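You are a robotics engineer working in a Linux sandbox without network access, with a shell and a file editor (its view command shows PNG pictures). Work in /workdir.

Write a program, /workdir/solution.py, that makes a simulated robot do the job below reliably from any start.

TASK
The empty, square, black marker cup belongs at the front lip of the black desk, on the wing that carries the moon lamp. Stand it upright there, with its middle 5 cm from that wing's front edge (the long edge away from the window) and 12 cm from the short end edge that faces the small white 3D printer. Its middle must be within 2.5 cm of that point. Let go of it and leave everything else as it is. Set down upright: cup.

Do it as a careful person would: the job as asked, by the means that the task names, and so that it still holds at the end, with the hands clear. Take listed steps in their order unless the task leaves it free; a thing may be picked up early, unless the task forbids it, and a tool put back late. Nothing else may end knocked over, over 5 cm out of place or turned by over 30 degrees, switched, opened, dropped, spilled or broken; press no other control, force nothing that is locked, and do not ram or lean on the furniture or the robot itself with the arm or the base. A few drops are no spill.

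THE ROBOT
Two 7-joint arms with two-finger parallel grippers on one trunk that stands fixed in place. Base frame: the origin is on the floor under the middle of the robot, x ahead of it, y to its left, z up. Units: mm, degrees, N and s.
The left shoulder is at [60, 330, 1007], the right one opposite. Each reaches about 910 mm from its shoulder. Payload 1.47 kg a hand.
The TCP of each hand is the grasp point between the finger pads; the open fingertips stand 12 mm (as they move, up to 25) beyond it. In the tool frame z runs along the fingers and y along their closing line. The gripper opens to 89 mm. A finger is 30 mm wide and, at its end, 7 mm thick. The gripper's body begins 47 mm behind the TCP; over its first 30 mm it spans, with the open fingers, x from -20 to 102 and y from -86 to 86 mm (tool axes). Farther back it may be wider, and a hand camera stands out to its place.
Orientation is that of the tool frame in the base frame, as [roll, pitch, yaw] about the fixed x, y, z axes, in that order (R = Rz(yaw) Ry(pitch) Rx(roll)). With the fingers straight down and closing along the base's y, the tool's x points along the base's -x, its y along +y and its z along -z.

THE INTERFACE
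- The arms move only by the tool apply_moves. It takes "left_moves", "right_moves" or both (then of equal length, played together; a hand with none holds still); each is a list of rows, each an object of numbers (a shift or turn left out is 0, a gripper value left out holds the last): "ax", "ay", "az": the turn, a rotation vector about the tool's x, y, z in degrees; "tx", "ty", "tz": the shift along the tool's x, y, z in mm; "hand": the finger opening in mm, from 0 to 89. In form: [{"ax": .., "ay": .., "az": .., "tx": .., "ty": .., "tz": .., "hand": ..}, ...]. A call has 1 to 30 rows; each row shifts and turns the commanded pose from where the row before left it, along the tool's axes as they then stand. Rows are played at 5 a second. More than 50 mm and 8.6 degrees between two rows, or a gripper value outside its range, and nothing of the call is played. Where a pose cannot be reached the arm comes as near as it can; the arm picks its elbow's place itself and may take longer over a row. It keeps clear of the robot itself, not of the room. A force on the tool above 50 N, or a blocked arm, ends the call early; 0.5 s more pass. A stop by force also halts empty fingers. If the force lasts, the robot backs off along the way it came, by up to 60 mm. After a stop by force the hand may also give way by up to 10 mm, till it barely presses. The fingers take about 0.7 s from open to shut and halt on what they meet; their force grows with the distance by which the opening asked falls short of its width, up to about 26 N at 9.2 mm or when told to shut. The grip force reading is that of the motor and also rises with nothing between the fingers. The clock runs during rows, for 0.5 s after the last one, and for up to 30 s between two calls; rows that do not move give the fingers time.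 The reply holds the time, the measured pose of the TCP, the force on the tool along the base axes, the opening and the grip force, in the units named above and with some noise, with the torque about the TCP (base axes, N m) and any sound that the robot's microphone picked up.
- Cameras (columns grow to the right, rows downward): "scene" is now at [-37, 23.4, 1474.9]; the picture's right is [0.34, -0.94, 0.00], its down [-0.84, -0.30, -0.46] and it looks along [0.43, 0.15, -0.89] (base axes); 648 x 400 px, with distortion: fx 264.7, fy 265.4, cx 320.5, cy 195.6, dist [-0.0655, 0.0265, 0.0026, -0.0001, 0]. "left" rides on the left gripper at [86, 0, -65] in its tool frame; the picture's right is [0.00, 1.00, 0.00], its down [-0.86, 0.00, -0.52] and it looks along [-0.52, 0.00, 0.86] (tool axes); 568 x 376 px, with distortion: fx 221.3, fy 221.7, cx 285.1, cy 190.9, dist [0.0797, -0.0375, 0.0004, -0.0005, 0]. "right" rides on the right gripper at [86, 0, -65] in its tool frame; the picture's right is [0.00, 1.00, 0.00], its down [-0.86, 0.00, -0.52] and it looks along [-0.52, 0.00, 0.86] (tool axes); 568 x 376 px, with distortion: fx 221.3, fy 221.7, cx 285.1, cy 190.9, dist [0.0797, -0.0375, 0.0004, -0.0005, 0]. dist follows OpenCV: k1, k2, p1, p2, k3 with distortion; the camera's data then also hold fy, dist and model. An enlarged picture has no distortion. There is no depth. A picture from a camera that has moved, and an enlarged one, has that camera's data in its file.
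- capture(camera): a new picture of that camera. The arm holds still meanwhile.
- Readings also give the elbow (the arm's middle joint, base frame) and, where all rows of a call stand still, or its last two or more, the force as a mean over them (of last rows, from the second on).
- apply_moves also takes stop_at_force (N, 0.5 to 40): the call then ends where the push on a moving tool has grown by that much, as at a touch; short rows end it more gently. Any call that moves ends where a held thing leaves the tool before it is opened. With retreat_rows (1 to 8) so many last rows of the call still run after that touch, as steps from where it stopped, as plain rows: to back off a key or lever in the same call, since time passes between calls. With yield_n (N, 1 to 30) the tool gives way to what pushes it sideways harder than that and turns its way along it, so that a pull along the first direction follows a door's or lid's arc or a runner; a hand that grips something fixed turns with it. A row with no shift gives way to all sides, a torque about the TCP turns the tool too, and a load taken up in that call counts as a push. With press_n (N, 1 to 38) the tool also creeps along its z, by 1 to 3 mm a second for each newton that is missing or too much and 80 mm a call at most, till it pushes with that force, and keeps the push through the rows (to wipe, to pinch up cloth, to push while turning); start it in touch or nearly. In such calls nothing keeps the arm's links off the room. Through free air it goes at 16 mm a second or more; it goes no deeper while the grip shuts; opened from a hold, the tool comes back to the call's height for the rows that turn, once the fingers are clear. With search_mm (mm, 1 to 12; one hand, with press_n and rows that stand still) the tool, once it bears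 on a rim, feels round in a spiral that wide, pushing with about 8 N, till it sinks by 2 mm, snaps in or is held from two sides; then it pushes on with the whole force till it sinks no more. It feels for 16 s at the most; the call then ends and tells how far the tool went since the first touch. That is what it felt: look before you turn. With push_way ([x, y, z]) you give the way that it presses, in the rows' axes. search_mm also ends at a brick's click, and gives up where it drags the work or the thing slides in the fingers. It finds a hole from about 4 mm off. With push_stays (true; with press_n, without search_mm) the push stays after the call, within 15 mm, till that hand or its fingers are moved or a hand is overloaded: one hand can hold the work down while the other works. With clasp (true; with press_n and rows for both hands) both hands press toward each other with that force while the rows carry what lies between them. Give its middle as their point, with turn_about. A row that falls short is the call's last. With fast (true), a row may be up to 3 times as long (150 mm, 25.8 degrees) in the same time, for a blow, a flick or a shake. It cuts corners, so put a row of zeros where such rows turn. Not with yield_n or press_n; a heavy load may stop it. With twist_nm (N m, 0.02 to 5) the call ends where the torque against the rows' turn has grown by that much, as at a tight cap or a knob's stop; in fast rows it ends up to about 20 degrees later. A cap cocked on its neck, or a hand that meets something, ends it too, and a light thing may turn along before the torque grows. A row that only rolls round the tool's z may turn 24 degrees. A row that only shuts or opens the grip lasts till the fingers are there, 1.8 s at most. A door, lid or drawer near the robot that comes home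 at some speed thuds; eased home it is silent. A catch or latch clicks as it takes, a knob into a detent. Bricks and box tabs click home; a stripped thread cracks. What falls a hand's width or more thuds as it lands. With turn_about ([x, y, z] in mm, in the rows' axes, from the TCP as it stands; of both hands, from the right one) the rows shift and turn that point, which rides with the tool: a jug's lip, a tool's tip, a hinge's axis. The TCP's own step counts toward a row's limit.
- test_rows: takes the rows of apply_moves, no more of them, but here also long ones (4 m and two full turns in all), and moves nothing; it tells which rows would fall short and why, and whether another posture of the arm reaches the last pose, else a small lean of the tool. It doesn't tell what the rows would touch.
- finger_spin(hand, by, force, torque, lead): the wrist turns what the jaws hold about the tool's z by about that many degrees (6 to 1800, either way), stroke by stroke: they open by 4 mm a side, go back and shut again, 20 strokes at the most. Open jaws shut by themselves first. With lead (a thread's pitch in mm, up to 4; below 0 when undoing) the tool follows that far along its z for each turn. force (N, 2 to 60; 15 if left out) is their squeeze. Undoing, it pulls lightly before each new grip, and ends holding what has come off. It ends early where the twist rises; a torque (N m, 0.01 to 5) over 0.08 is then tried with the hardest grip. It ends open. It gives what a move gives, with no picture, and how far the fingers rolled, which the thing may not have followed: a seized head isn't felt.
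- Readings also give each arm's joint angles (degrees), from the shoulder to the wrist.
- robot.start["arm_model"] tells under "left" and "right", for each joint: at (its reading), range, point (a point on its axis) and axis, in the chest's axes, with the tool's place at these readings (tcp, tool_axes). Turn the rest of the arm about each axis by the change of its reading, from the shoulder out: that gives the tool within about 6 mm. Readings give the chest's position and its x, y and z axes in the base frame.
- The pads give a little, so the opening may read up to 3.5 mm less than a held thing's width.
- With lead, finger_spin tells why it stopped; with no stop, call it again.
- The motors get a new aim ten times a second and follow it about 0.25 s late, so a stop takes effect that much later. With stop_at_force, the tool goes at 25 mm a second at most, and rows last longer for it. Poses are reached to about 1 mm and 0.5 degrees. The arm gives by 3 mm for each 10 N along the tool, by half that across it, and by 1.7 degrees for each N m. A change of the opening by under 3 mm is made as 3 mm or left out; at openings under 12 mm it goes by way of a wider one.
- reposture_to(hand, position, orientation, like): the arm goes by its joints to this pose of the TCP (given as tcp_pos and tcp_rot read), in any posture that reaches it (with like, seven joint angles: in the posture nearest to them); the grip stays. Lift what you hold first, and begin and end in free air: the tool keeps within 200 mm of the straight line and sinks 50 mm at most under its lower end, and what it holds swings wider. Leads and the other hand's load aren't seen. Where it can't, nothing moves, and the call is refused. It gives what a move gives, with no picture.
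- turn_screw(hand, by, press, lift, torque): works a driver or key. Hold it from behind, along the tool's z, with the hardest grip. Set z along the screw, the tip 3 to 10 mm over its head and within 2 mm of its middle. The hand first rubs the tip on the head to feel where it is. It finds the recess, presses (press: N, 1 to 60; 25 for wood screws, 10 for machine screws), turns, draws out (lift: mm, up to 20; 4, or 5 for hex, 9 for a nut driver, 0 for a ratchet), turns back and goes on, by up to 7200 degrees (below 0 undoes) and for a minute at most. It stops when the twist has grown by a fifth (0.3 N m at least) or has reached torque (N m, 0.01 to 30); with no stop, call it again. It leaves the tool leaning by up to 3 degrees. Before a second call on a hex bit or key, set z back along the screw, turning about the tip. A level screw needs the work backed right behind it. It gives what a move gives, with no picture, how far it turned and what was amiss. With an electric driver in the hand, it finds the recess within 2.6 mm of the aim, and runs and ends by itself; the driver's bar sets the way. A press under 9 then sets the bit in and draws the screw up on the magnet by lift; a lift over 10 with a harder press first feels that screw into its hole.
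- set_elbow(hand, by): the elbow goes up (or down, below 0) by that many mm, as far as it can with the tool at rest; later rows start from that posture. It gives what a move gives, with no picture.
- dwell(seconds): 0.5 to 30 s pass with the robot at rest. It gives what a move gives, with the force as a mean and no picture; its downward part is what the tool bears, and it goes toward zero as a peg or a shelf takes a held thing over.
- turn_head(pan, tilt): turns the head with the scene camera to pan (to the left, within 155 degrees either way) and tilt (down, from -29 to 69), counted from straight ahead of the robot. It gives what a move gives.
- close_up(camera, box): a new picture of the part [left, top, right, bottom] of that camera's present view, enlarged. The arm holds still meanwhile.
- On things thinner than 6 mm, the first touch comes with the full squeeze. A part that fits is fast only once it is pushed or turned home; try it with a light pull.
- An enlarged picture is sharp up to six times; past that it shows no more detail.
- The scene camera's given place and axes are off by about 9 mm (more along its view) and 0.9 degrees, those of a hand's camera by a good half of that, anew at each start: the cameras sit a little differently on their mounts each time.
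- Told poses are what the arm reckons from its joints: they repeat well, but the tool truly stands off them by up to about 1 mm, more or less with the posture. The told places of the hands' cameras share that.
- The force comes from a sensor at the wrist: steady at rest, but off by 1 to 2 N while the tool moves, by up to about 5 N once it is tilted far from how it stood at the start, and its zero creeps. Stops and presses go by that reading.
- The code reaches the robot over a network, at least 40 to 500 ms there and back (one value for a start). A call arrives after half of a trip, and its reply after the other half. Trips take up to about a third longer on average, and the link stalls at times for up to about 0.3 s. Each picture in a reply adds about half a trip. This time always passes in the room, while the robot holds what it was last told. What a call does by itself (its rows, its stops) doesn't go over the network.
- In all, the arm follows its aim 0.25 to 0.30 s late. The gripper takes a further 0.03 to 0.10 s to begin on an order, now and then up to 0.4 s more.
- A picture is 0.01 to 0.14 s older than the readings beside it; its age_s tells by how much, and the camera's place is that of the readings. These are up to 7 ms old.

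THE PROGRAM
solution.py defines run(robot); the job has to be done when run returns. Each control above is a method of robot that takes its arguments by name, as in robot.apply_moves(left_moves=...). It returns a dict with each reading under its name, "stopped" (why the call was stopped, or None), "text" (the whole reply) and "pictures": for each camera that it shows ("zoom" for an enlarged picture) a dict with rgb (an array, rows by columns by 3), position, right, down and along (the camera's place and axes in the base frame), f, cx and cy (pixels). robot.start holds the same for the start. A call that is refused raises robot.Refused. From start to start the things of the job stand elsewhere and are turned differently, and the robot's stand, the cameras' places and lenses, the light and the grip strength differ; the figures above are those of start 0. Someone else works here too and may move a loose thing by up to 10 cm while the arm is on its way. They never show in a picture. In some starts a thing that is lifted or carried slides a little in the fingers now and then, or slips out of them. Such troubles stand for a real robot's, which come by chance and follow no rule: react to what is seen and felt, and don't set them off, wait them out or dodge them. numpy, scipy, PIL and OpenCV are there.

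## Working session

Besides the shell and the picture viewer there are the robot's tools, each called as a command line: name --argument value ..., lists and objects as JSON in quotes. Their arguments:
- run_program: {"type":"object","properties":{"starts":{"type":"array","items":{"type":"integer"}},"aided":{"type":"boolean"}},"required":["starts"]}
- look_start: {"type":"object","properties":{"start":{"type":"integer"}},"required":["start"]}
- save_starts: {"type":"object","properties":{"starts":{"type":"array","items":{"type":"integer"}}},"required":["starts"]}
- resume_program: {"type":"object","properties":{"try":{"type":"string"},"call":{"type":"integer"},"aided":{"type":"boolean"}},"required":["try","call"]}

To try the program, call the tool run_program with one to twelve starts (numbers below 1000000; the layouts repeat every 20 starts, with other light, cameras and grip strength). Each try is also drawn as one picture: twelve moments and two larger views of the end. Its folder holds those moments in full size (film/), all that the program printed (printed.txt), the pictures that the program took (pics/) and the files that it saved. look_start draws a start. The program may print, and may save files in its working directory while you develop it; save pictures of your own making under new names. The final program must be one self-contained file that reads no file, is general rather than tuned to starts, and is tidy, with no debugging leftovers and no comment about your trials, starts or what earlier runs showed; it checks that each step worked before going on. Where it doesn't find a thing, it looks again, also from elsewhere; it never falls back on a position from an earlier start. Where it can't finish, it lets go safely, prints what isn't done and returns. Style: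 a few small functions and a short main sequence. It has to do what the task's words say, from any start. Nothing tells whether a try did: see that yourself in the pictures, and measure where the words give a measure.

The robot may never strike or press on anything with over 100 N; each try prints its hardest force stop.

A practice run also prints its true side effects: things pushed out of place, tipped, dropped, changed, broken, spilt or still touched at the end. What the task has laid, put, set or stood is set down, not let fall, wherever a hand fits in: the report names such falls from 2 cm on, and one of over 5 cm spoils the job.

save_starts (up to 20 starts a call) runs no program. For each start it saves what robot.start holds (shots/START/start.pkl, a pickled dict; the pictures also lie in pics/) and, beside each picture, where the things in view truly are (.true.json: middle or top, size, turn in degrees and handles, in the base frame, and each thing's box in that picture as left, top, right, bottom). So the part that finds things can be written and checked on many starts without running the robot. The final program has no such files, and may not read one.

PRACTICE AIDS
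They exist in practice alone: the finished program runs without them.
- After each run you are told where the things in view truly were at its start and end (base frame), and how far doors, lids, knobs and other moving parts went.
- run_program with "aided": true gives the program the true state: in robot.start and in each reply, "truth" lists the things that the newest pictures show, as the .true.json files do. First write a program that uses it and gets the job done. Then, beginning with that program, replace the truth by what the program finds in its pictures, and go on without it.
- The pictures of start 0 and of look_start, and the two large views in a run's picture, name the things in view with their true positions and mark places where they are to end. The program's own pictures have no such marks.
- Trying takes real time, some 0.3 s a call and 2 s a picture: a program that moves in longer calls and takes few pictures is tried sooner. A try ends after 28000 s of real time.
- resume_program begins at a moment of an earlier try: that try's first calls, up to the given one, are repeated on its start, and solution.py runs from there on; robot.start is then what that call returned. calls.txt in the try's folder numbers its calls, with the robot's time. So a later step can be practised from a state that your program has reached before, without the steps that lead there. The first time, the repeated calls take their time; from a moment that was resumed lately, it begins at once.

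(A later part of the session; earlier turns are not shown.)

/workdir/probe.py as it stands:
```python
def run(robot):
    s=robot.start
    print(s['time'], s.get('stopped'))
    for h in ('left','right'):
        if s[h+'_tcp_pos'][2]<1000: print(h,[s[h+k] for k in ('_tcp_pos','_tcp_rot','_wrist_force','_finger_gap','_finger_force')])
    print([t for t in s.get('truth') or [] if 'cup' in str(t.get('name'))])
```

run_program --starts '[500000,612341,77702,903583,41844,288905,734166,159027,846488,365849,997210,20571]'

```text
start 500000: the program ran to its end; ended at 128 s after 61 calls; force stops 0; side effects: none; picture: runs/026_start500000/film.png
truly, at the start (base frame, mm): pen cup middle [534.0, 73.0, 802.0], turned -96.0 degrees; desk right wing top [650.0, 80.0, 750.0], turned 0.0 degrees; moon lamp middle [745.0, -35.0, 893.0], turned -60.0 degrees; moon lamp power button middle [698.0, -62.0, 806.0], slid to -0.0 (shut 0.0, open 2.0); mouse mat middle [682.0, 520.0, 751.0], turned -48.0 degrees; computer mouse middle [720.0, 560.0, 771.0], turned -40.0 degrees; wooden block middle [830.0, 105.0, 792.0], turned 0.0 degrees
truly, at the end (base frame, mm): pen cup middle [537.0, -31.0, 802.0], turned -89.0 degrees; desk right wing top [650.0, 80.0, 750.0], turned 0.0 degrees; moon lamp middle [745.0, -35.0, 893.0], turned -60.0 degrees
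truly, parts that move: moon lamp power button slides from 0 (shut) to 2 (open) mm: -0 at the start, -0 to -0 on the way, -0 at the end; small printer bed slides from -10 (shut) to 120 (open) mm: -0 at the start, -0 to -0 on the way, -0 at the end; small printer print head slides from -135 (shut) to 5 (open) mm: 0 at the start, 0 to 0 on the way, 0 at the end
Done: the cup stands upright, 3 mm from its place.

start 612341: the program ran to its end; ended at 77 s after 39 calls; force stops 0; side effects: none; picture: runs/026_start612341/film.png
truly, at the start (base frame, mm): pen cup middle [585.0, 155.0, 802.0], turned -74.0 degrees; desk right wing top [650.0, 130.0, 750.0], turned 0.0 degrees; small printer print head middle [760.0, -355.0, 778.0], slid to 0.0 (shut -135.0, open 5.0)
truly, at the end (base frame, mm): pen cup middle [539.0, 21.0, 802.0], turned -89.0 degrees; desk right wing top [650.0, 130.0, 750.0], turned 0.0 degrees
truly, parts that move: small printer print head slides from -135 (shut) to 5 (open) mm: 0 at the start, 0 to 0 on the way, 0 at the end; moon lamp power button slides from 0 (shut) to 2 (open) mm: -0 at the start, -0 to -0 on the way, -0 at the end; upright monitor power button slides from 0 (shut) to 2 (open) mm: -0 at the start, -0 to -0 on the way, -0 at the end; small printer bed slides from -10 (shut) to 120 (open) mm: -0 at the start, -0 to -0 on the way, -0 at the end
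Done: the cup stands upright, 2 mm from its place.

start 77702: the program ran to its end; ended at 59 s after 31 calls; force stops 0; side effects: none; picture: runs/026_start77702/film.png
truly, at the start (base frame, mm): pen cup middle [655.0, -51.0, 802.0], turned -23.0 degrees; desk right wing top [700.0, 30.0, 750.0], turned 0.0 degrees; moon lamp middle [872.0, -85.0, 893.0], turned -60.0 degrees; moon lamp power button middle [825.0, -112.0, 806.0], slid to -0.0 (shut 0.0, open 2.0); small printer print head middle [810.0, -455.0, 778.0], slid to 0.0 (shut -135.0, open 5.0)
truly, at the end (base frame, mm): pen cup middle [592.0, -76.0, 802.0], turned 0.0 degrees; desk right wing top [700.0, 30.0, 750.0], turned 0.0 degrees
truly, parts that move: moon lamp power button slides from 0 (shut) to 2 (open) mm: -0 at the start, -0 to -0 on the way, -0 at the end; small printer print head slides from -135 (shut) to 5 (open) mm: 0 at the start, 0 to 0 on the way, 0 at the end; small printer bed slides from -10 (shut) to 120 (open) mm: -0 at the start, -0 to -0 on the way, -0 at the end
Done: the cup stands upright, 4 mm from its place.

start 903583: the program ran to its end; ended at 54 s after 31 calls; force stops 0; side effects: none; picture: runs/026_start903583/film.png
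truly, at the start (base frame, mm): pen cup middle [536.0, 108.0, 802.0], turned -67.0 degrees; desk right wing top [650.0, 130.0, 750.0], turned 0.0 degrees; moon lamp power button middle [819.0, -12.0, 806.0], slid to -0.0 (shut 0.0, open 2.0); small printer print head middle [760.0, -355.0, 778.0], slid to 0.0 (shut -135.0, open 5.0); moon lamp middle [866.0, 15.0, 893.0], turned -60.0 degrees
truly, at the end (base frame, mm): pen cup middle [540.0, 20.0, 802.0], turned -90.0 degrees; desk right wing top [650.0, 130.0, 750.0], turned 0.0 degrees
truly, parts that move: moon lamp power button slides from 0 (shut) to 2 (open) mm: -0 at the start, -0 to -0 on the way, -0 at the end; small printer print head slides from -135 (shut) to 5 (open) mm: 0 at the start, 0 to 0 on the way, 0 at the end; small printer bed slides from -10 (shut) to 120 (open) mm: -0 at the start, -0 to -0 on the way, -0 at the end
Done: the cup stands upright, 1 mm from its place.

start 41844: the program ran to its end; ended at 75 s after 39 calls; force stops 0; side effects: none; picture: runs/026_start41844/film.png
truly, at the start (base frame, mm): pen cup middle [639.0, 0.0, 802.0], turned 7.0 degrees; desk right wing top [650.0, 80.0, 750.0], turned 0.0 degrees
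truly, at the end (base frame, mm): pen cup middle [535.0, -27.0, 802.0], turned 0.0 degrees; desk right wing top [650.0, 80.0, 750.0], turned 0.0 degrees
truly, parts that move: moon lamp power button slides from 0 (shut) to 2 (open) mm: -0 at the start, -0 to -0 on the way, -0 at the end; small printer bed slides from -10 (shut) to 120 (open) mm: -0 at the start, -0 to -0 on the way, -0 at the end; small printer print head slides from -135 (shut) to 5 (open) mm: 0 at the start, 0 to 0 on the way, 0 at the end
Done: the cup stands upright, 5 mm from its place.

start 288905: the program ran to its end; ended at 54 s after 31 calls; force stops 0; side effects: none; picture: runs/026_start288905/film.png
truly, at the start (base frame, mm): pen cup middle [634.0, 76.0, 802.0], turned 89.0 degrees; desk right wing top [700.0, 80.0, 750.0], turned 0.0 degrees; mouse mat middle [732.0, 520.0, 751.0], turned -48.0 degrees; computer mouse middle [770.0, 560.0, 771.0], turned -40.0 degrees; moon lamp middle [850.0, -35.0, 893.0], turned -60.0 degrees; coaster middle [935.0, 360.0, 754.0], turned 0.0 degrees; wooden block middle [935.0, 105.0, 792.0], turned 0.0 degrees; moon lamp power button middle [803.0, -62.0, 806.0], slid to -0.0 (shut 0.0, open 2.0)
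truly, at the end (base frame, mm): pen cup middle [591.0, -29.0, 802.0], turned 90.0 degrees; desk right wing top [700.0, 80.0, 750.0], turned 0.0 degrees
truly, parts that move: moon lamp power button slides from 0 (shut) to 2 (open) mm: -0 at the start, -0 to -0 on the way, -0 at the end; small printer bed slides from -10 (shut) to 120 (open) mm: -0 at the start, -0 to -0 on the way, -0 at the end; small printer print head slides from -135 (shut) to 5 (open) mm: 0 at the start, 0 to 0 on the way, 0 at the end
Done: the cup stands upright, 4 mm from its place.

start 734166: the program ran to its end; ended at 59 s after 31 calls; force stops 0; side effects: none; picture: runs/026_start734166/film.png
truly, at the start (base frame, mm): pen cup middle [582.0, 89.0, 802.0], turned 87.0 degrees; desk right wing top [650.0, 80.0, 750.0], turned 0.0 degrees; moon lamp middle [807.0, -35.0, 893.0], turned -60.0 degrees; mouse mat middle [682.0, 520.0, 751.0], turned -48.0 degrees; moon lamp power button middle [760.0, -62.0, 806.0], slid to -0.0 (shut 0.0, open 2.0)
truly, at the end (base frame, mm): pen cup middle [541.0, -34.0, 802.0], turned 89.0 degrees; desk right wing top [650.0, 80.0, 750.0], turned 0.0 degrees; moon lamp middle [807.0, -35.0, 893.0], turned -60.0 degrees
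truly, parts that move: moon lamp power button slides from 0 (shut) to 2 (open) mm: -0 at the start, -0 to -0 on the way, -0 at the end; small printer bed slides from -10 (shut) to 120 (open) mm: -0 at the start, -0 to -0 on the way, -0 at the end; small printer print head slides from -135 (shut) to 5 (open) mm: 0 at the start, 0 to 0 on the way, 0 at the end
Done: the cup stands upright, 2 mm from its place.

start 159027: the program ran to its end; ended at 72 s after 31 calls; force stops 0; side effects: none; picture: runs/026_start159027/film.png
truly, at the start (base frame, mm): pen cup middle [690.0, 122.0, 802.0], turned 8.0 degrees; desk right wing top [650.0, -20.0, 750.0], turned 0.0 degrees; mouse mat middle [682.0, 420.0, 751.0], turned -48.0 degrees; moon lamp power button middle [888.0, -53.0, 806.0], slid to -0.0 (shut 0.0, open 2.0); small printer print head middle [760.0, -505.0, 778.0], slid to 0.0 (shut -135.0, open 5.0); small printer arm middle [781.0, -510.0, 777.0], slid to -0.3 (shut -112.0, open 80.0); moon lamp middle [935.0, -26.0, 893.0], turned -60.0 degrees; computer mouse middle [720.0, 460.0, 771.0], turned -40.0 degrees; round sign middle [700.0, -435.0, 626.0], turned -90.0 degrees
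truly, at the end (base frame, mm): pen cup middle [542.0, -130.0, 802.0], turned 0.0 degrees; desk right wing top [650.0, -20.0, 750.0], turned 0.0 degrees
truly, parts that move: moon lamp power button slides from 0 (shut) to 2 (open) mm: -0 at the start, -0 to -0 on the way, -0 at the end; small printer print head slides from -135 (shut) to 5 (open) mm: 0 at the start, 0 to 0 on the way, 0 at the end; small printer arm slides from -112 (shut) to 80 (open) mm: -0.3 at the start, -0.3 to -0.3 on the way, -0.3 at the end; upright monitor power button slides from 0 (shut) to 2 (open) mm: -0 at the start, -0 to -0 on the way, -0 at the end; small printer bed slides from -10 (shut) to 120 (open) mm: -0 at the start, -0 to -0 on the way, -0 at the end
Done: the cup stands upright, 2 mm from its place.

start 846488: the program ran to its end; ended at 92 s after 64 calls; force stops 0; side effects: none; picture: runs/026_start846488/film.png
truly, at the start (base frame, mm): pen cup middle [803.0, 49.0, 802.0], turned 96.0 degrees; desk right wing top [850.0, 80.0, 750.0], turned 0.0 degrees
truly, at the end (base frame, mm): pen cup middle [739.0, -35.0, 802.0], turned 91.0 degrees; desk right wing top [850.0, 80.0, 750.0], turned 0.0 degrees
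truly, parts that move: moon lamp power button slides from 0 (shut) to 2 (open) mm: -0 at the start, -0 to -0 on the way, -0 at the end; small printer print head slides from -135 (shut) to 5 (open) mm: 0 at the start, 0 to 0 on the way, 0 at the end; small printer bed slides from -10 (shut) to 120 (open) mm: -0 at the start, -0 to -0 on the way, -0 at the end; small printer arm slides from -112 (shut) to 80 (open) mm: -0.3 at the start, -0.3 to -0.3 on the way, -0.3 at the end
Done: the cup stands upright, 1 mm from its place.

start 365849: the program ran to its end; ended at 70 s after 39 calls; force stops 0; side effects: none; picture: runs/026_start365849/film.png
truly, at the start (base frame, mm): pen cup middle [525.0, 94.0, 802.0], turned 98.0 degrees; desk right wing top [650.0, 80.0, 750.0], turned 0.0 degrees; moon lamp power button middle [770.0, -62.0, 806.0], slid to -0.0 (shut 0.0, open 2.0); moon lamp middle [817.0, -35.0, 893.0], turned -60.0 degrees
truly, at the end (base frame, mm): pen cup middle [541.0, -29.0, 802.0], turned 90.0 degrees; desk right wing top [650.0, 80.0, 750.0], turned 0.0 degrees; moon lamp middle [817.0, -35.0, 893.0], turned -60.0 degrees
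truly, parts that move: moon lamp power button slides from 0 (shut) to 2 (open) mm: -0 at the start, -0 to -0 on the way, -0 at the end; small printer bed slides from -10 (shut) to 120 (open) mm: -0 at the start, -0 to -0 on the way, -0 at the end; small printer print head slides from -135 (shut) to 5 (open) mm: 0 at the start, 0 to 0 on the way, 0 at the end
Done: the cup stands upright, 1 mm from its place.

start 997210: the program ran to its end; ended at 66 s after 31 calls; force stops 0; side effects: none; picture: runs/026_start997210/film.png
truly, at the start (base frame, mm): pen cup middle [559.0, 115.0, 802.0], turned 106.0 degrees; desk right wing top [650.0, 80.0, 750.0], turned 0.0 degrees; mouse mat middle [682.0, 520.0, 751.0], turned -48.0 degrees; computer mouse middle [720.0, 560.0, 771.0], turned -40.0 degrees; moon lamp power button middle [774.0, -62.0, 806.0], slid to -0.0 (shut 0.0, open 2.0); moon lamp middle [821.0, -35.0, 893.0], turned -60.0 degrees; coaster middle [885.0, 360.0, 754.0], turned 0.0 degrees
truly, at the end (base frame, mm): pen cup middle [540.0, -33.0, 802.0], turned 90.0 degrees; desk right wing top [650.0, 80.0, 750.0], turned 0.0 degrees; moon lamp middle [821.0, -35.0, 893.0], turned -60.0 degrees
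truly, parts that move: moon lamp power button slides from 0 (shut) to 2 (open) mm: -0 at the start, -0 to -0 on the way, -0 at the end; small printer bed slides from -10 (shut) to 120 (open) mm: -0 at the start, -0 to -0 on the way, -0 at the end; small printer print head slides from -135 (shut) to 5 (open) mm: 0 at the start, 0 to 0 on the way, 0 at the end
Done: the cup stands upright, 2 mm from its place.

start 20571: the program ran to its end; ended at 66 s after 31 calls; force stops 0; side effects: none; picture: runs/026_start20571/film.png
truly, at the start (base frame, mm): pen cup middle [568.0, 152.0, 802.0], turned 90.0 degrees; desk right wing top [700.0, 130.0, 750.0], turned 0.0 degrees; moon lamp power button middle [811.0, -12.0, 806.0], slid to -0.0 (shut 0.0, open 2.0); moon lamp middle [858.0, 15.0, 893.0], turned -60.0 degrees; small printer print head middle [810.0, -355.0, 778.0], slid to 0.0 (shut -135.0, open 5.0); small printer arm middle [831.0, -360.0, 777.0], slid to -0.3 (shut -112.0, open 80.0); round sign middle [750.0, -285.0, 626.0], turned -90.0 degrees; small printer bed middle [754.0, -285.0, 619.0], slid to -0.0 (shut -10.0, open 120.0)
truly, at the end (base frame, mm): pen cup middle [594.0, 18.0, 802.0], turned 90.0 degrees; desk right wing top [700.0, 130.0, 750.0], turned 0.0 degrees
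truly, parts that move: moon lamp power button slides from 0 (shut) to 2 (open) mm: -0 at the start, -0 to -0 on the way, -0 at the end; small printer print head slides from -135 (shut) to 5 (open) mm: 0 at the start, 0 to 0 on the way, 0 at the end; small printer arm slides from -112 (shut) to 80 (open) mm: -0.3 at the start, -0.3 to -0.3 on the way, -0.3 at the end; small printer bed slides from -10 (shut) to 120 (open) mm: -0 at the start, -0 to -0 on the way, -0 at the end
Done: the cup stands upright, 5 mm from its place.
```

run_program --starts '[310432,458913,670154,82375,129596,543217,776438,901659,234560,689708]'

```text
start 310432: the program ran to its end; ended at 61 s after 31 calls; force stops 0; side effects: none; picture: runs/027_start310432/film.png
truly, at the start (base frame, mm): pen cup middle [607.0, 201.0, 802.0], turned -95.0 degrees; desk right wing top [650.0, 80.0, 750.0], turned 0.0 degrees
truly, at the end (base frame, mm): pen cup middle [539.0, -30.0, 802.0], turned -90.0 degrees; desk right wing top [650.0, 80.0, 750.0], turned 0.0 degrees
truly, parts that move: moon lamp power button slides from 0 (shut) to 2 (open) mm: -0 at the start, -0 to -0 on the way, -0 at the end; upright monitor power button slides from 0 (shut) to 2 (open) mm: -0 at the start, -0 to -0 on the way, -0 at the end; small printer bed slides from -10 (shut) to 120 (open) mm: -0 at the start, -0 to -0 on the way, -0 at the end; small printer print head slides from -135 (shut) to 5 (open) mm: 0 at the start, 0 to 0 on the way, 0 at the end
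Done: the cup stands upright, 2 mm from its place.

start 458913: the program ran to its end; ended at 60 s after 32 calls; force stops 0; side effects: none; picture: runs/027_start458913/film.png
truly, at the start (base frame, mm): pen cup middle [623.0, 177.0, 802.0], turned -16.0 degrees; desk right wing top [650.0, 130.0, 750.0], turned 0.0 degrees
truly, at the end (base frame, mm): pen cup middle [540.0, 22.0, 802.0], turned 0.0 degrees; desk right wing top [650.0, 130.0, 750.0], turned 0.0 degrees
truly, parts that move: moon lamp power button slides from 0 (shut) to 2 (open) mm: -0 at the start, -0 to -0 on the way, -0 at the end; upright monitor power button slides from 0 (shut) to 2 (open) mm: -0 at the start, -0 to -0 on the way, -0 at the end; small printer bed slides from -10 (shut) to 120 (open) mm: -0 at the start, -0 to -0 on the way, -0 at the end; small printer print head slides from -135 (shut) to 5 (open) mm: 0 at the start, 0 to 0 on the way, 0 at the end
Done: the cup stands upright, 3 mm from its place.

start 670154: the program ran to its end; ended at 55 s after 31 calls; force stops 0; side effects: none; picture: runs/027_start670154/film.png
truly, at the start (base frame, mm): pen cup middle [576.0, 62.0, 802.0], turned -106.0 degrees; desk right wing top [650.0, 80.0, 750.0], turned 0.0 degrees; moon lamp power button middle [767.0, -62.0, 806.0], slid to -0.0 (shut 0.0, open 2.0); moon lamp middle [814.0, -35.0, 893.0], turned -60.0 degrees
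truly, at the end (base frame, mm): pen cup middle [540.0, -30.0, 802.0], turned -90.0 degrees; desk right wing top [650.0, 80.0, 750.0], turned 0.0 degrees; moon lamp middle [814.0, -35.0, 893.0], turned -60.0 degrees
truly, parts that move: moon lamp power button slides from 0 (shut) to 2 (open) mm: -0 at the start, -0 to -0 on the way, -0 at the end; small printer bed slides from -10 (shut) to 120 (open) mm: -0 at the start, -0 to -0 on the way, -0 at the end; small printer print head slides from -135 (shut) to 5 (open) mm: 0 at the start, 0 to 0 on the way, 0 at the end
Done: the cup stands upright, 1 mm from its place.

start 82375: the program ran to its end; ended at 57 s after 31 calls; force stops 0; side effects: none; picture: runs/027_start82375/film.png
truly, at the start (base frame, mm): pen cup middle [618.0, 169.0, 802.0], turned 176.0 degrees; desk right wing top [650.0, 130.0, 750.0], turned 0.0 degrees; small printer print head middle [760.0, -355.0, 778.0], slid to 0.0 (shut -135.0, open 5.0); small printer arm middle [781.0, -360.0, 777.0], slid to -0.3 (shut -112.0, open 80.0); moon lamp middle [863.0, 15.0, 893.0], turned -60.0 degrees; round sign middle [700.0, -285.0, 626.0], turned -90.0 degrees; small printer bed middle [704.0, -285.0, 619.0], slid to -0.0 (shut -10.0, open 120.0); small printer start button middle [660.0, -398.0, 604.0], slid to -0.0 (shut 0.0, open 2.0)
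truly, at the end (base frame, mm): pen cup middle [539.0, 20.0, 802.0], turned -180.0 degrees; desk right wing top [650.0, 130.0, 750.0], turned 0.0 degrees
truly, parts that move: small printer print head slides from -135 (shut) to 5 (open) mm: 0 at the start, 0 to 0 on the way, 0 at the end; small printer arm slides from -112 (shut) to 80 (open) mm: -0.3 at the start, -0.3 to -0.3 on the way, -0.3 at the end; small printer bed slides from -10 (shut) to 120 (open) mm: -0 at the start, -0 to -0 on the way, -0 at the end; small printer start button slides from 0 (shut) to 2 (open) mm: -0 at the start, -0 to -0 on the way, -0 at the end; moon lamp power button slides from 0 (shut) to 2 (open) mm: -0 at the start, -0 to -0 on the way, -0 at the end
Done: the cup stands upright, 1 mm from its place.

start 129596: the program ran to its end; ended at 54 s after 31 calls; force stops 0; side effects: none; picture: runs/027_start129596/film.png
truly, at the start (base frame, mm): pen cup middle [590.0, 110.0, 802.0], turned 0.0 degrees; desk right wing top [650.0, 80.0, 750.0], turned 0.0 degrees; moon lamp middle [796.0, -35.0, 893.0], turned -60.0 degrees; moon lamp power button middle [749.0, -62.0, 806.0], slid to -0.0 (shut 0.0, open 2.0)
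truly, at the end (base frame, mm): pen cup middle [539.0, -29.0, 802.0], turned -1.0 degrees; desk right wing top [650.0, 80.0, 750.0], turned 0.0 degrees; moon lamp middle [796.0, -35.0, 893.0], turned -60.0 degrees
truly, parts that move: moon lamp power button slides from 0 (shut) to 2 (open) mm: -0 at the start, -0 to -0 on the way, -0 at the end; small printer bed slides from -10 (shut) to 120 (open) mm: -0 at the start, -0 to -0 on the way, -0 at the end; small printer print head slides from -135 (shut) to 5 (open) mm: 0 at the start, 0 to 0 on the way, 0 at the end
Done: the cup stands upright, 2 mm from its place.

start 543217: the program ran to its end; ended at 63 s after 39 calls; force stops 0; side effects: none; picture: runs/027_start543217/film.png
truly, at the start (base frame, mm): pen cup middle [653.0, 63.0, 802.0], turned 171.0 degrees; desk right wing top [650.0, 130.0, 750.0], turned 0.0 degrees
truly, at the end (base frame, mm): pen cup middle [543.0, 18.0, 802.0], turned -180.0 degrees; desk right wing top [650.0, 130.0, 750.0], turned 0.0 degrees
truly, parts that move: moon lamp power button slides from 0 (shut) to 2 (open) mm: -0 at the start, -0 to -0 on the way, -0 at the end; small printer bed slides from -10 (shut) to 120 (open) mm: -0 at the start, -0 to -0 on the way, -0 at the end; small printer print head slides from -135 (shut) to 5 (open) mm: 0 at the start, 0 to 0 on the way, 0 at the end; small printer arm slides from -112 (shut) to 80 (open) mm: -0.3 at the start, -0.3 to -0.3 on the way, -0.3 at the end
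Done: the cup stands upright, 2 mm from its place.

start 776438: the program ran to its end; ended at 81 s after 39 calls; force stops 0; side effects: none; picture: runs/027_start776438/film.png
truly, at the start (base frame, mm): pen cup middle [646.0, 92.0, 802.0], turned -97.0 degrees; moon lamp power button middle [825.0, -62.0, 806.0], slid to -0.0 (shut 0.0, open 2.0); moon lamp middle [872.0, -35.0, 893.0], turned -60.0 degrees; mouse mat middle [732.0, 520.0, 751.0], turned -48.0 degrees
truly, at the end (base frame, mm): pen cup middle [591.0, -30.0, 802.0], turned -90.0 degrees; desk right wing top [700.0, 80.0, 750.0], turned 0.0 degrees
truly, parts that move: moon lamp power button slides from 0 (shut) to 2 (open) mm: -0 at the start, -0 to -0 on the way, -0 at the end; small printer bed slides from -10 (shut) to 120 (open) mm: -0 at the start, -0 to -0 on the way, -0 at the end; small printer print head slides from -135 (shut) to 5 (open) mm: 0 at the start, 0 to 0 on the way, 0 at the end
Done: the cup stands upright, 1 mm from its place.

start 901659: the program ran to its end; ended at 79 s after 39 calls; force stops 0; side effects: none; picture: runs/027_start901659/film.png
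truly, at the start (base frame, mm): pen cup middle [617.0, 60.0, 802.0], turned 0.0 degrees; desk right wing top [700.0, 30.0, 750.0], turned 0.0 degrees; moon lamp power button middle [775.0, -112.0, 806.0], slid to -0.0 (shut 0.0, open 2.0); moon lamp middle [822.0, -85.0, 893.0], turned -60.0 degrees
truly, at the end (base frame, mm): pen cup middle [591.0, -79.0, 802.0], turned 0.0 degrees; desk right wing top [700.0, 30.0, 750.0], turned 0.0 degrees; moon lamp middle [822.0, -85.0, 893.0], turned -60.0 degrees
truly, parts that move: moon lamp power button slides from 0 (shut) to 2 (open) mm: -0 at the start, -0 to -0 on the way, -0 at the end; small printer bed slides from -10 (shut) to 120 (open) mm: -0 at the start, -0 to -0 on the way, -0 at the end; small printer print head slides from -135 (shut) to 5 (open) mm: 0 at the start, 0 to 0 on the way, 0 at the end
Done: the cup stands upright, 0 mm from its place.

start 234560: the program ran to its end; ended at 59 s after 31 calls; force stops 0; side effects: none; picture: runs/027_start234560/film.png
truly, at the start (base frame, mm): pen cup middle [534.0, 73.0, 802.0], turned -96.0 degrees; desk right wing top [650.0, 80.0, 750.0], turned 0.0 degrees; moon lamp middle [745.0, -35.0, 893.0], turned -60.0 degrees; moon lamp power button middle [698.0, -62.0, 806.0], slid to -0.0 (shut 0.0, open 2.0)
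truly, at the end (base frame, mm): pen cup middle [542.0, -29.0, 802.0], turned -90.0 degrees; desk right wing top [650.0, 80.0, 750.0], turned 0.0 degrees; moon lamp middle [745.0, -35.0, 893.0], turned -60.0 degrees
truly, parts that move: moon lamp power button slides from 0 (shut) to 2 (open) mm: -0 at the start, -0 to -0 on the way, -0 at the end; small printer bed slides from -10 (shut) to 120 (open) mm: -0 at the start, -0 to -0 on the way, -0 at the end; small printer print head slides from -135 (shut) to 5 (open) mm: 0 at the start, 0 to 0 on the way, 0 at the end
Done: the cup stands upright, 3 mm from its place.

start 689708: the program ran to its end; ended at 74 s after 46 calls; force stops 0; side effects: none; picture: runs/027_start689708/film.png
truly, at the start (base frame, mm): pen cup middle [803.0, 49.0, 802.0], turned 96.0 degrees; desk right wing top [850.0, 80.0, 750.0], turned 0.0 degrees
truly, at the end (base frame, mm): pen cup middle [739.0, -36.0, 802.0], turned 91.0 degrees; desk right wing top [850.0, 80.0, 750.0], turned 0.0 degrees
truly, parts that move: moon lamp power button slides from 0 (shut) to 2 (open) mm: -0 at the start, -0 to -0 on the way, -0 at the end; small printer bed slides from -10 (shut) to 120 (open) mm: -0 at the start, -0 to -0 on the way, -0 at the end; small printer print head slides from -135 (shut) to 5 (open) mm: 0 at the start, 0 to 0 on the way, 0 at the end; small printer arm slides from -112 (shut) to 80 (open) mm: -0.3 at the start, -0.3 to -0.3 on the way, -0.3 at the end
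Done: the cup stands upright, 2 mm from its place.
```

View /workdir/runs/026_start500000/film.png

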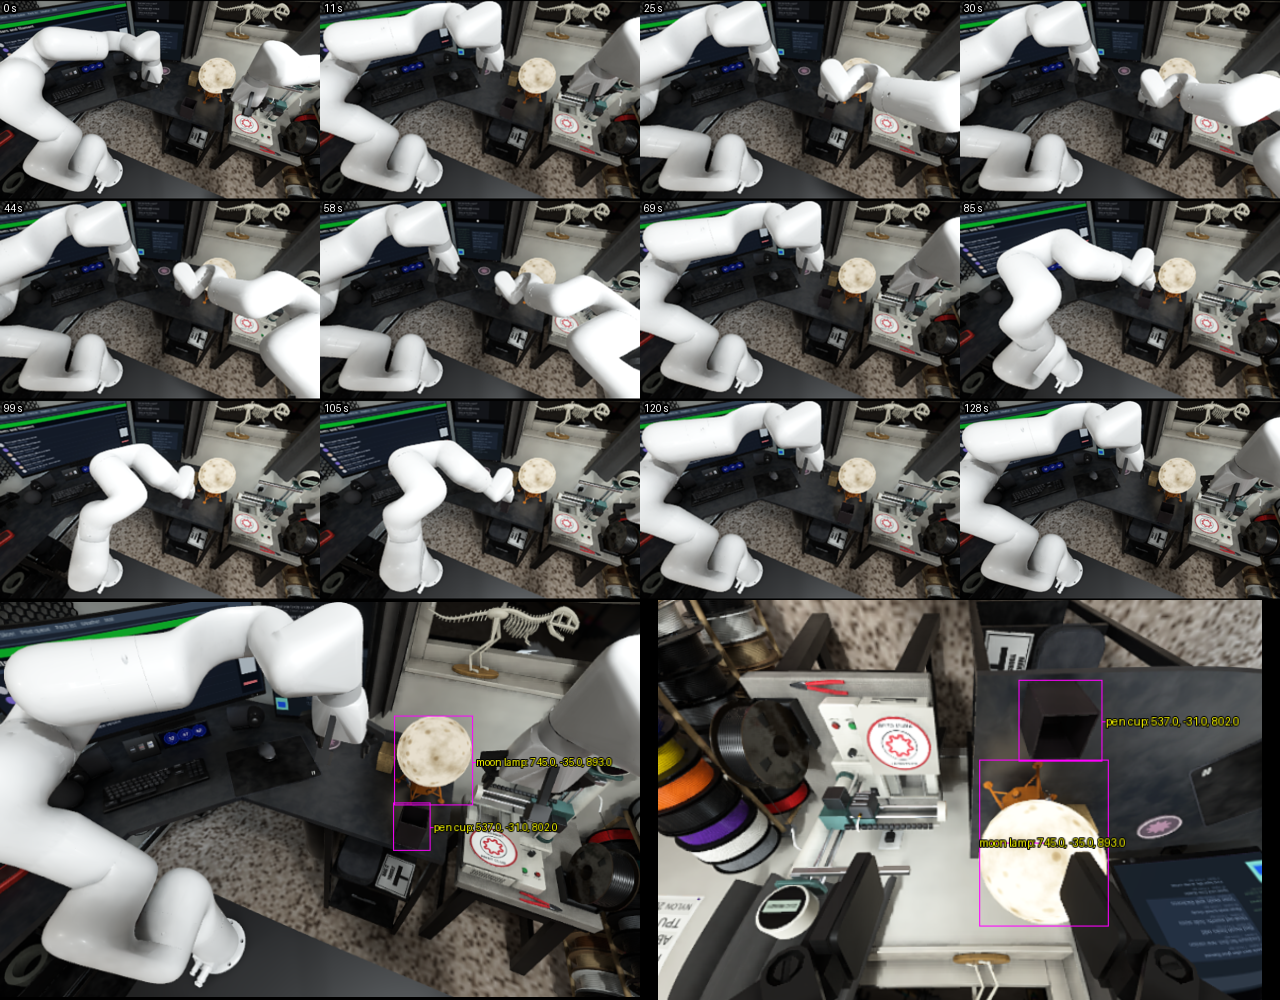

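```bash
cd /workdir && python - <<'E'
import glob,hashlib
ref=hashlib.md5(open('solution.py','rb').read()).hexdigest(); n=0; multi=[]
for d in sorted(glob.glob('runs/01[489]_*')+glob.glob('runs/02[67]_*')):
    assert hashlib.md5(open(d+'/solution.py','rb').read()).hexdigest()==ref,d
    rows=[l.split() for l in open(d+'/calls.txt')]
    s=''.join(r[3][0] for r in rows); n+=1
    goes=s.count('dcdc')-1
    if goes>1 or len(rows)>42:
        multi.append((d,goes)); p=0; out=[]
        for r in rows: out.append(f"{r[0]}{r[3][0]}{float(r[1])-p:.1f}"); p=float(r[1])
        print(d,goes, ' '.join(out[10:42]) if '/02' in d else '')
print(n,ref,sum(g>1 for _,g in multi))
E
grep -n "open(\|truth\|pickle\|print" solution.py; awk 'length>120' solution.py | wc -l
```

```text
runs/014_start127 3 
runs/018_start131 2 
runs/018_start135 2 
runs/019_start141 2 
runs/019_start147 3 
runs/019_start168 3 
runs/026_start500000 2 11t0.3 12a4.2 13d1.2 14c0.3 15a3.7 16d1.2 17c0.3 18a4.8 19t0.3 20a1.3 21d1.3 22c0.2 23a4.3 24d1.3 25c0.2 26a7.7 27a1.7 28a1.5 29a2.2 30a1.2 31a1.6 32a2.2 33a2.9 34a1.8 35d1.3 36c0.2 37d2.3 38c0.2 39a7.5 40a1.8 41t0.3 42a3.7
runs/026_start846488 2 11t0.2 12t0.1 13t0.0 14a3.7 15d1.1 16c0.0 17a3.4 18d1.1 19c0.1 20a4.2 21t0.2 22t0.1 23t0.0 24t0.1 25t0.1 26t0.1 27t0.0 28t0.1 29t0.1 30t0.1 31t0.1 32t0.1 33a2.0 34a2.2 35a1.6 36d1.1 37c0.1 38d2.7 39c0.1 40a7.0 41a1.7 42t0.2
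runs/027_start689708 1 11t0.3 12t0.0 13t0.2 14a4.2 15d1.2 16c0.1 17a4.1 18d1.1 19c0.1 20a4.5 21t0.1 22t0.2 23t0.1 24t0.1 25t0.1 26t0.1 27a2.2 28d1.1 29c0.1 30a4.5 31d1.2 32c0.1 33a9.9 34a1.4 35a1.4 36a1.9 37a1.8 38a2.0 39a1.5 40a2.3 41a2.6 42a1.7
54 7dd55d54401c0f9f0e1600176cc4c41a 8
469:                print(f"Done: the cup stands upright, {miss:.0f} mm from its place.")
477:        print(f"Not done: {reason}.")
0
```

```bash
cd /workdir && cp probe.py solution.py
```

```text
(no output)
```

resume_program --try "018_start131" --call 30 --aided true

```text
start 131: the program ran to its end; ended at 46 s after 0 calls; force stops 0; side effects: pen cup is still touched; picture: runs/028_start131/film.png
truly, at the start (base frame, mm): pen cup middle [568.0, 152.0, 802.0], turned 90.0 degrees; desk right wing top [700.0, 130.0, 750.0], turned 0.0 degrees
truly, at the end (base frame, mm): pen cup middle [606.0, 70.0, 803.0], turned 91.0 degrees; moon lamp middle [858.0, 15.0, 893.0], turned -60.0 degrees; wooden block middle [943.0, 155.0, 792.0], turned 0.0 degrees; blue file middle [815.0, 10.0, 535.0], turned 0.0 degrees; zip case middle [650.0, 155.0, 431.0], turned 0.0 degrees; round sign middle [750.0, -285.0, 626.0], turned -90.0 degrees; small printer bed middle [754.0, -285.0, 619.0], slid to -0.0 (shut -10.0, open 120.0)
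truly, parts that move: moon lamp power button slides from 0 (shut) to 2 (open) mm: -0 at the start, -0 to -0 on the way, -0 at the end; small printer bed slides from -10 (shut) to 120 (open) mm: -0 at the start, -0 to -0 on the way, -0 at the end
45.8 stopped in row 3 (right hand): the force on the tool changed by as much as was asked; the commanded pose now lies on the row's line, as far along as the tool got
right [[601.6, 70.4, 850.4], [179.8, 20.1, -179.2], [-0.6, -0.3, 1.3], 74.7, 28.1]
[{'name': 'pen cup', 'centre': [606.0, 70.0, 803.0], 'size': [75.0, 75.0, 105.0], 'yaw': 91.0, 'tilt': 0, 'foot_top_z': [750.0, 855.0]}]
```

resume_program --try "018_start135" --call 21 --aided true

```text
start 135: the program ran to its end; ended at 41 s after 0 calls; force stops 0; side effects: pen cup is still touched; picture: runs/029_start135/film.png
truly, at the start (base frame, mm): pen cup middle [618.0, 169.0, 802.0], turned 176.0 degrees; desk right wing top [650.0, 130.0, 750.0], turned 0.0 degrees; moon lamp power button middle [816.0, -12.0, 806.0], slid to -0.0 (shut 0.0, open 2.0); moon lamp middle [863.0, 15.0, 893.0], turned -60.0 degrees; small printer print head middle [760.0, -355.0, 778.0], slid to 0.0 (shut -135.0, open 5.0); small printer arm middle [781.0, -360.0, 777.0], slid to -0.3 (shut -112.0, open 80.0); round sign middle [700.0, -285.0, 626.0], turned -90.0 degrees; mouse mat middle [682.0, 570.0, 751.0], turned -48.0 degrees
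truly, at the end (base frame, mm): pen cup middle [580.0, 169.0, 803.0], turned 176.0 degrees; desk right wing top [650.0, 130.0, 750.0], turned 0.0 degrees; moon lamp middle [863.0, 15.0, 893.0], turned -60.0 degrees; wooden block middle [948.0, 155.0, 792.0], turned 0.0 degrees; coaster middle [885.0, 410.0, 754.0], turned 0.0 degrees; zip case middle [600.0, 155.0, 431.0], turned 0.0 degrees; mouse mat middle [682.0, 570.0, 751.0], turned -48.0 degrees
truly, parts that move: moon lamp power button slides from 0 (shut) to 2 (open) mm: -0 at the start, -0 to -0 on the way, -0 at the end; small printer print head slides from -135 (shut) to 5 (open) mm: 0 at the start, 0 to 0 on the way, 0 at the end; small printer arm slides from -112 (shut) to 80 (open) mm: -0.3 at the start, -0.3 to -0.3 on the way, -0.3 at the end
40.7 stopped in row 5 (right hand): the force on the tool changed by as much as was asked; the commanded pose now lies on the row's line, as far along as the tool got
right [[569.9, 170.3, 850.9], [179.8, 20.2, 175.5], [0.3, 0.5, 0.3], 74.9, 27.6]
[{'name': 'pen cup', 'centre': [580.0, 169.0, 803.0], 'size': [75.0, 75.0, 105.0], 'yaw': 176.0, 'tilt': 0, 'foot_top_z': [750.0, 855.0]}]
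```

resume_program --try "026_start500000" --call 29 --aided true

```text
start 500000: the program ran to its end; ended at 58 s after 0 calls; force stops 0; side effects: pen cup is still touched; picture: runs/030_start500000/film.png
truly, at the start (base frame, mm): pen cup middle [534.0, 73.0, 802.0], turned -96.0 degrees; desk right wing top [650.0, 80.0, 750.0], turned 0.0 degrees; moon lamp middle [745.0, -35.0, 893.0], turned -60.0 degrees; moon lamp power button middle [698.0, -62.0, 806.0], slid to -0.0 (shut 0.0, open 2.0); mouse mat middle [682.0, 520.0, 751.0], turned -48.0 degrees; computer mouse middle [720.0, 560.0, 771.0], turned -40.0 degrees; wooden block middle [830.0, 105.0, 792.0], turned 0.0 degrees
truly, at the end (base frame, mm): pen cup middle [602.0, 108.0, 803.0], turned -93.0 degrees; desk right wing top [650.0, 80.0, 750.0], turned 0.0 degrees; moon lamp power button middle [698.0, -62.0, 806.0], slid to -0.0 (shut 0.0, open 2.0); moon lamp middle [745.0, -35.0, 893.0], turned -60.0 degrees; wooden block middle [830.0, 105.0, 792.0], turned 0.0 degrees; coaster middle [885.0, 360.0, 754.0], turned 0.0 degrees; zip case middle [600.0, 105.0, 431.0], turned 0.0 degrees; upright monitor power button middle [970.0, 308.0, 809.0], slid to -0.0 (shut 0.0, open 2.0); mouse mat middle [682.0, 520.0, 751.0], turned -48.0 degrees
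truly, parts that move: moon lamp power button slides from 0 (shut) to 2 (open) mm: -0 at the start, -0 to -0 on the way, -0 at the end; upright monitor power button slides from 0 (shut) to 2 (open) mm: -0 at the start, -0 to -0 on the way, -0 at the end
58.2 stopped in row 4 (right hand): the force on the tool changed by as much as was asked; the commanded pose now lies on the row's line, as far along as the tool got
right [[591.4, 108.9, 851.0], [179.9, 30.2, 175.6], [-0.7, -0.6, 2.4], 75.7, 27.7]
[{'name': 'pen cup', 'centre': [602.0, 108.0, 803.0], 'size': [75.0, 75.0, 105.0], 'yaw': -93.0, 'tilt': 0, 'foot_top_z': [750.0, 855.0]}]
```

resume_program --try "026_start846488" --call 20 --aided true

```text
start 846488: the program ran to its end; ended at 32 s after 0 calls; force stops 0; side effects: none; picture: runs/031_start846488/film.png
truly, at the start (base frame, mm): pen cup middle [803.0, 49.0, 802.0], turned 96.0 degrees; desk right wing top [850.0, 80.0, 750.0], turned 0.0 degrees
truly, at the end (base frame, mm): pen cup middle [822.0, -27.0, 802.0], turned 97.0 degrees; desk right wing top [850.0, 80.0, 750.0], turned 0.0 degrees; moon lamp middle [1035.0, -35.0, 893.0], turned -60.0 degrees; wooden block middle [1120.0, 105.0, 792.0], turned 0.0 degrees
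32.2 None
left [[721.8, 40.4, 961.4], [-179.7, 30.2, -175.1], [1.0, 0.6, 0.8], 88.7, 0.0]
[{'name': 'pen cup', 'centre': [822.0, -27.0, 802.0], 'size': [75.0, 75.0, 105.0], 'yaw': 97.0, 'tilt': 0, 'foot_top_z': [750.0, 855.0]}]
```

```bash
cd /workdir && cp main.py solution.py && md5sum solution.py
```

```text
7dd55d54401c0f9f0e1600176cc4c41a  solution.py
```

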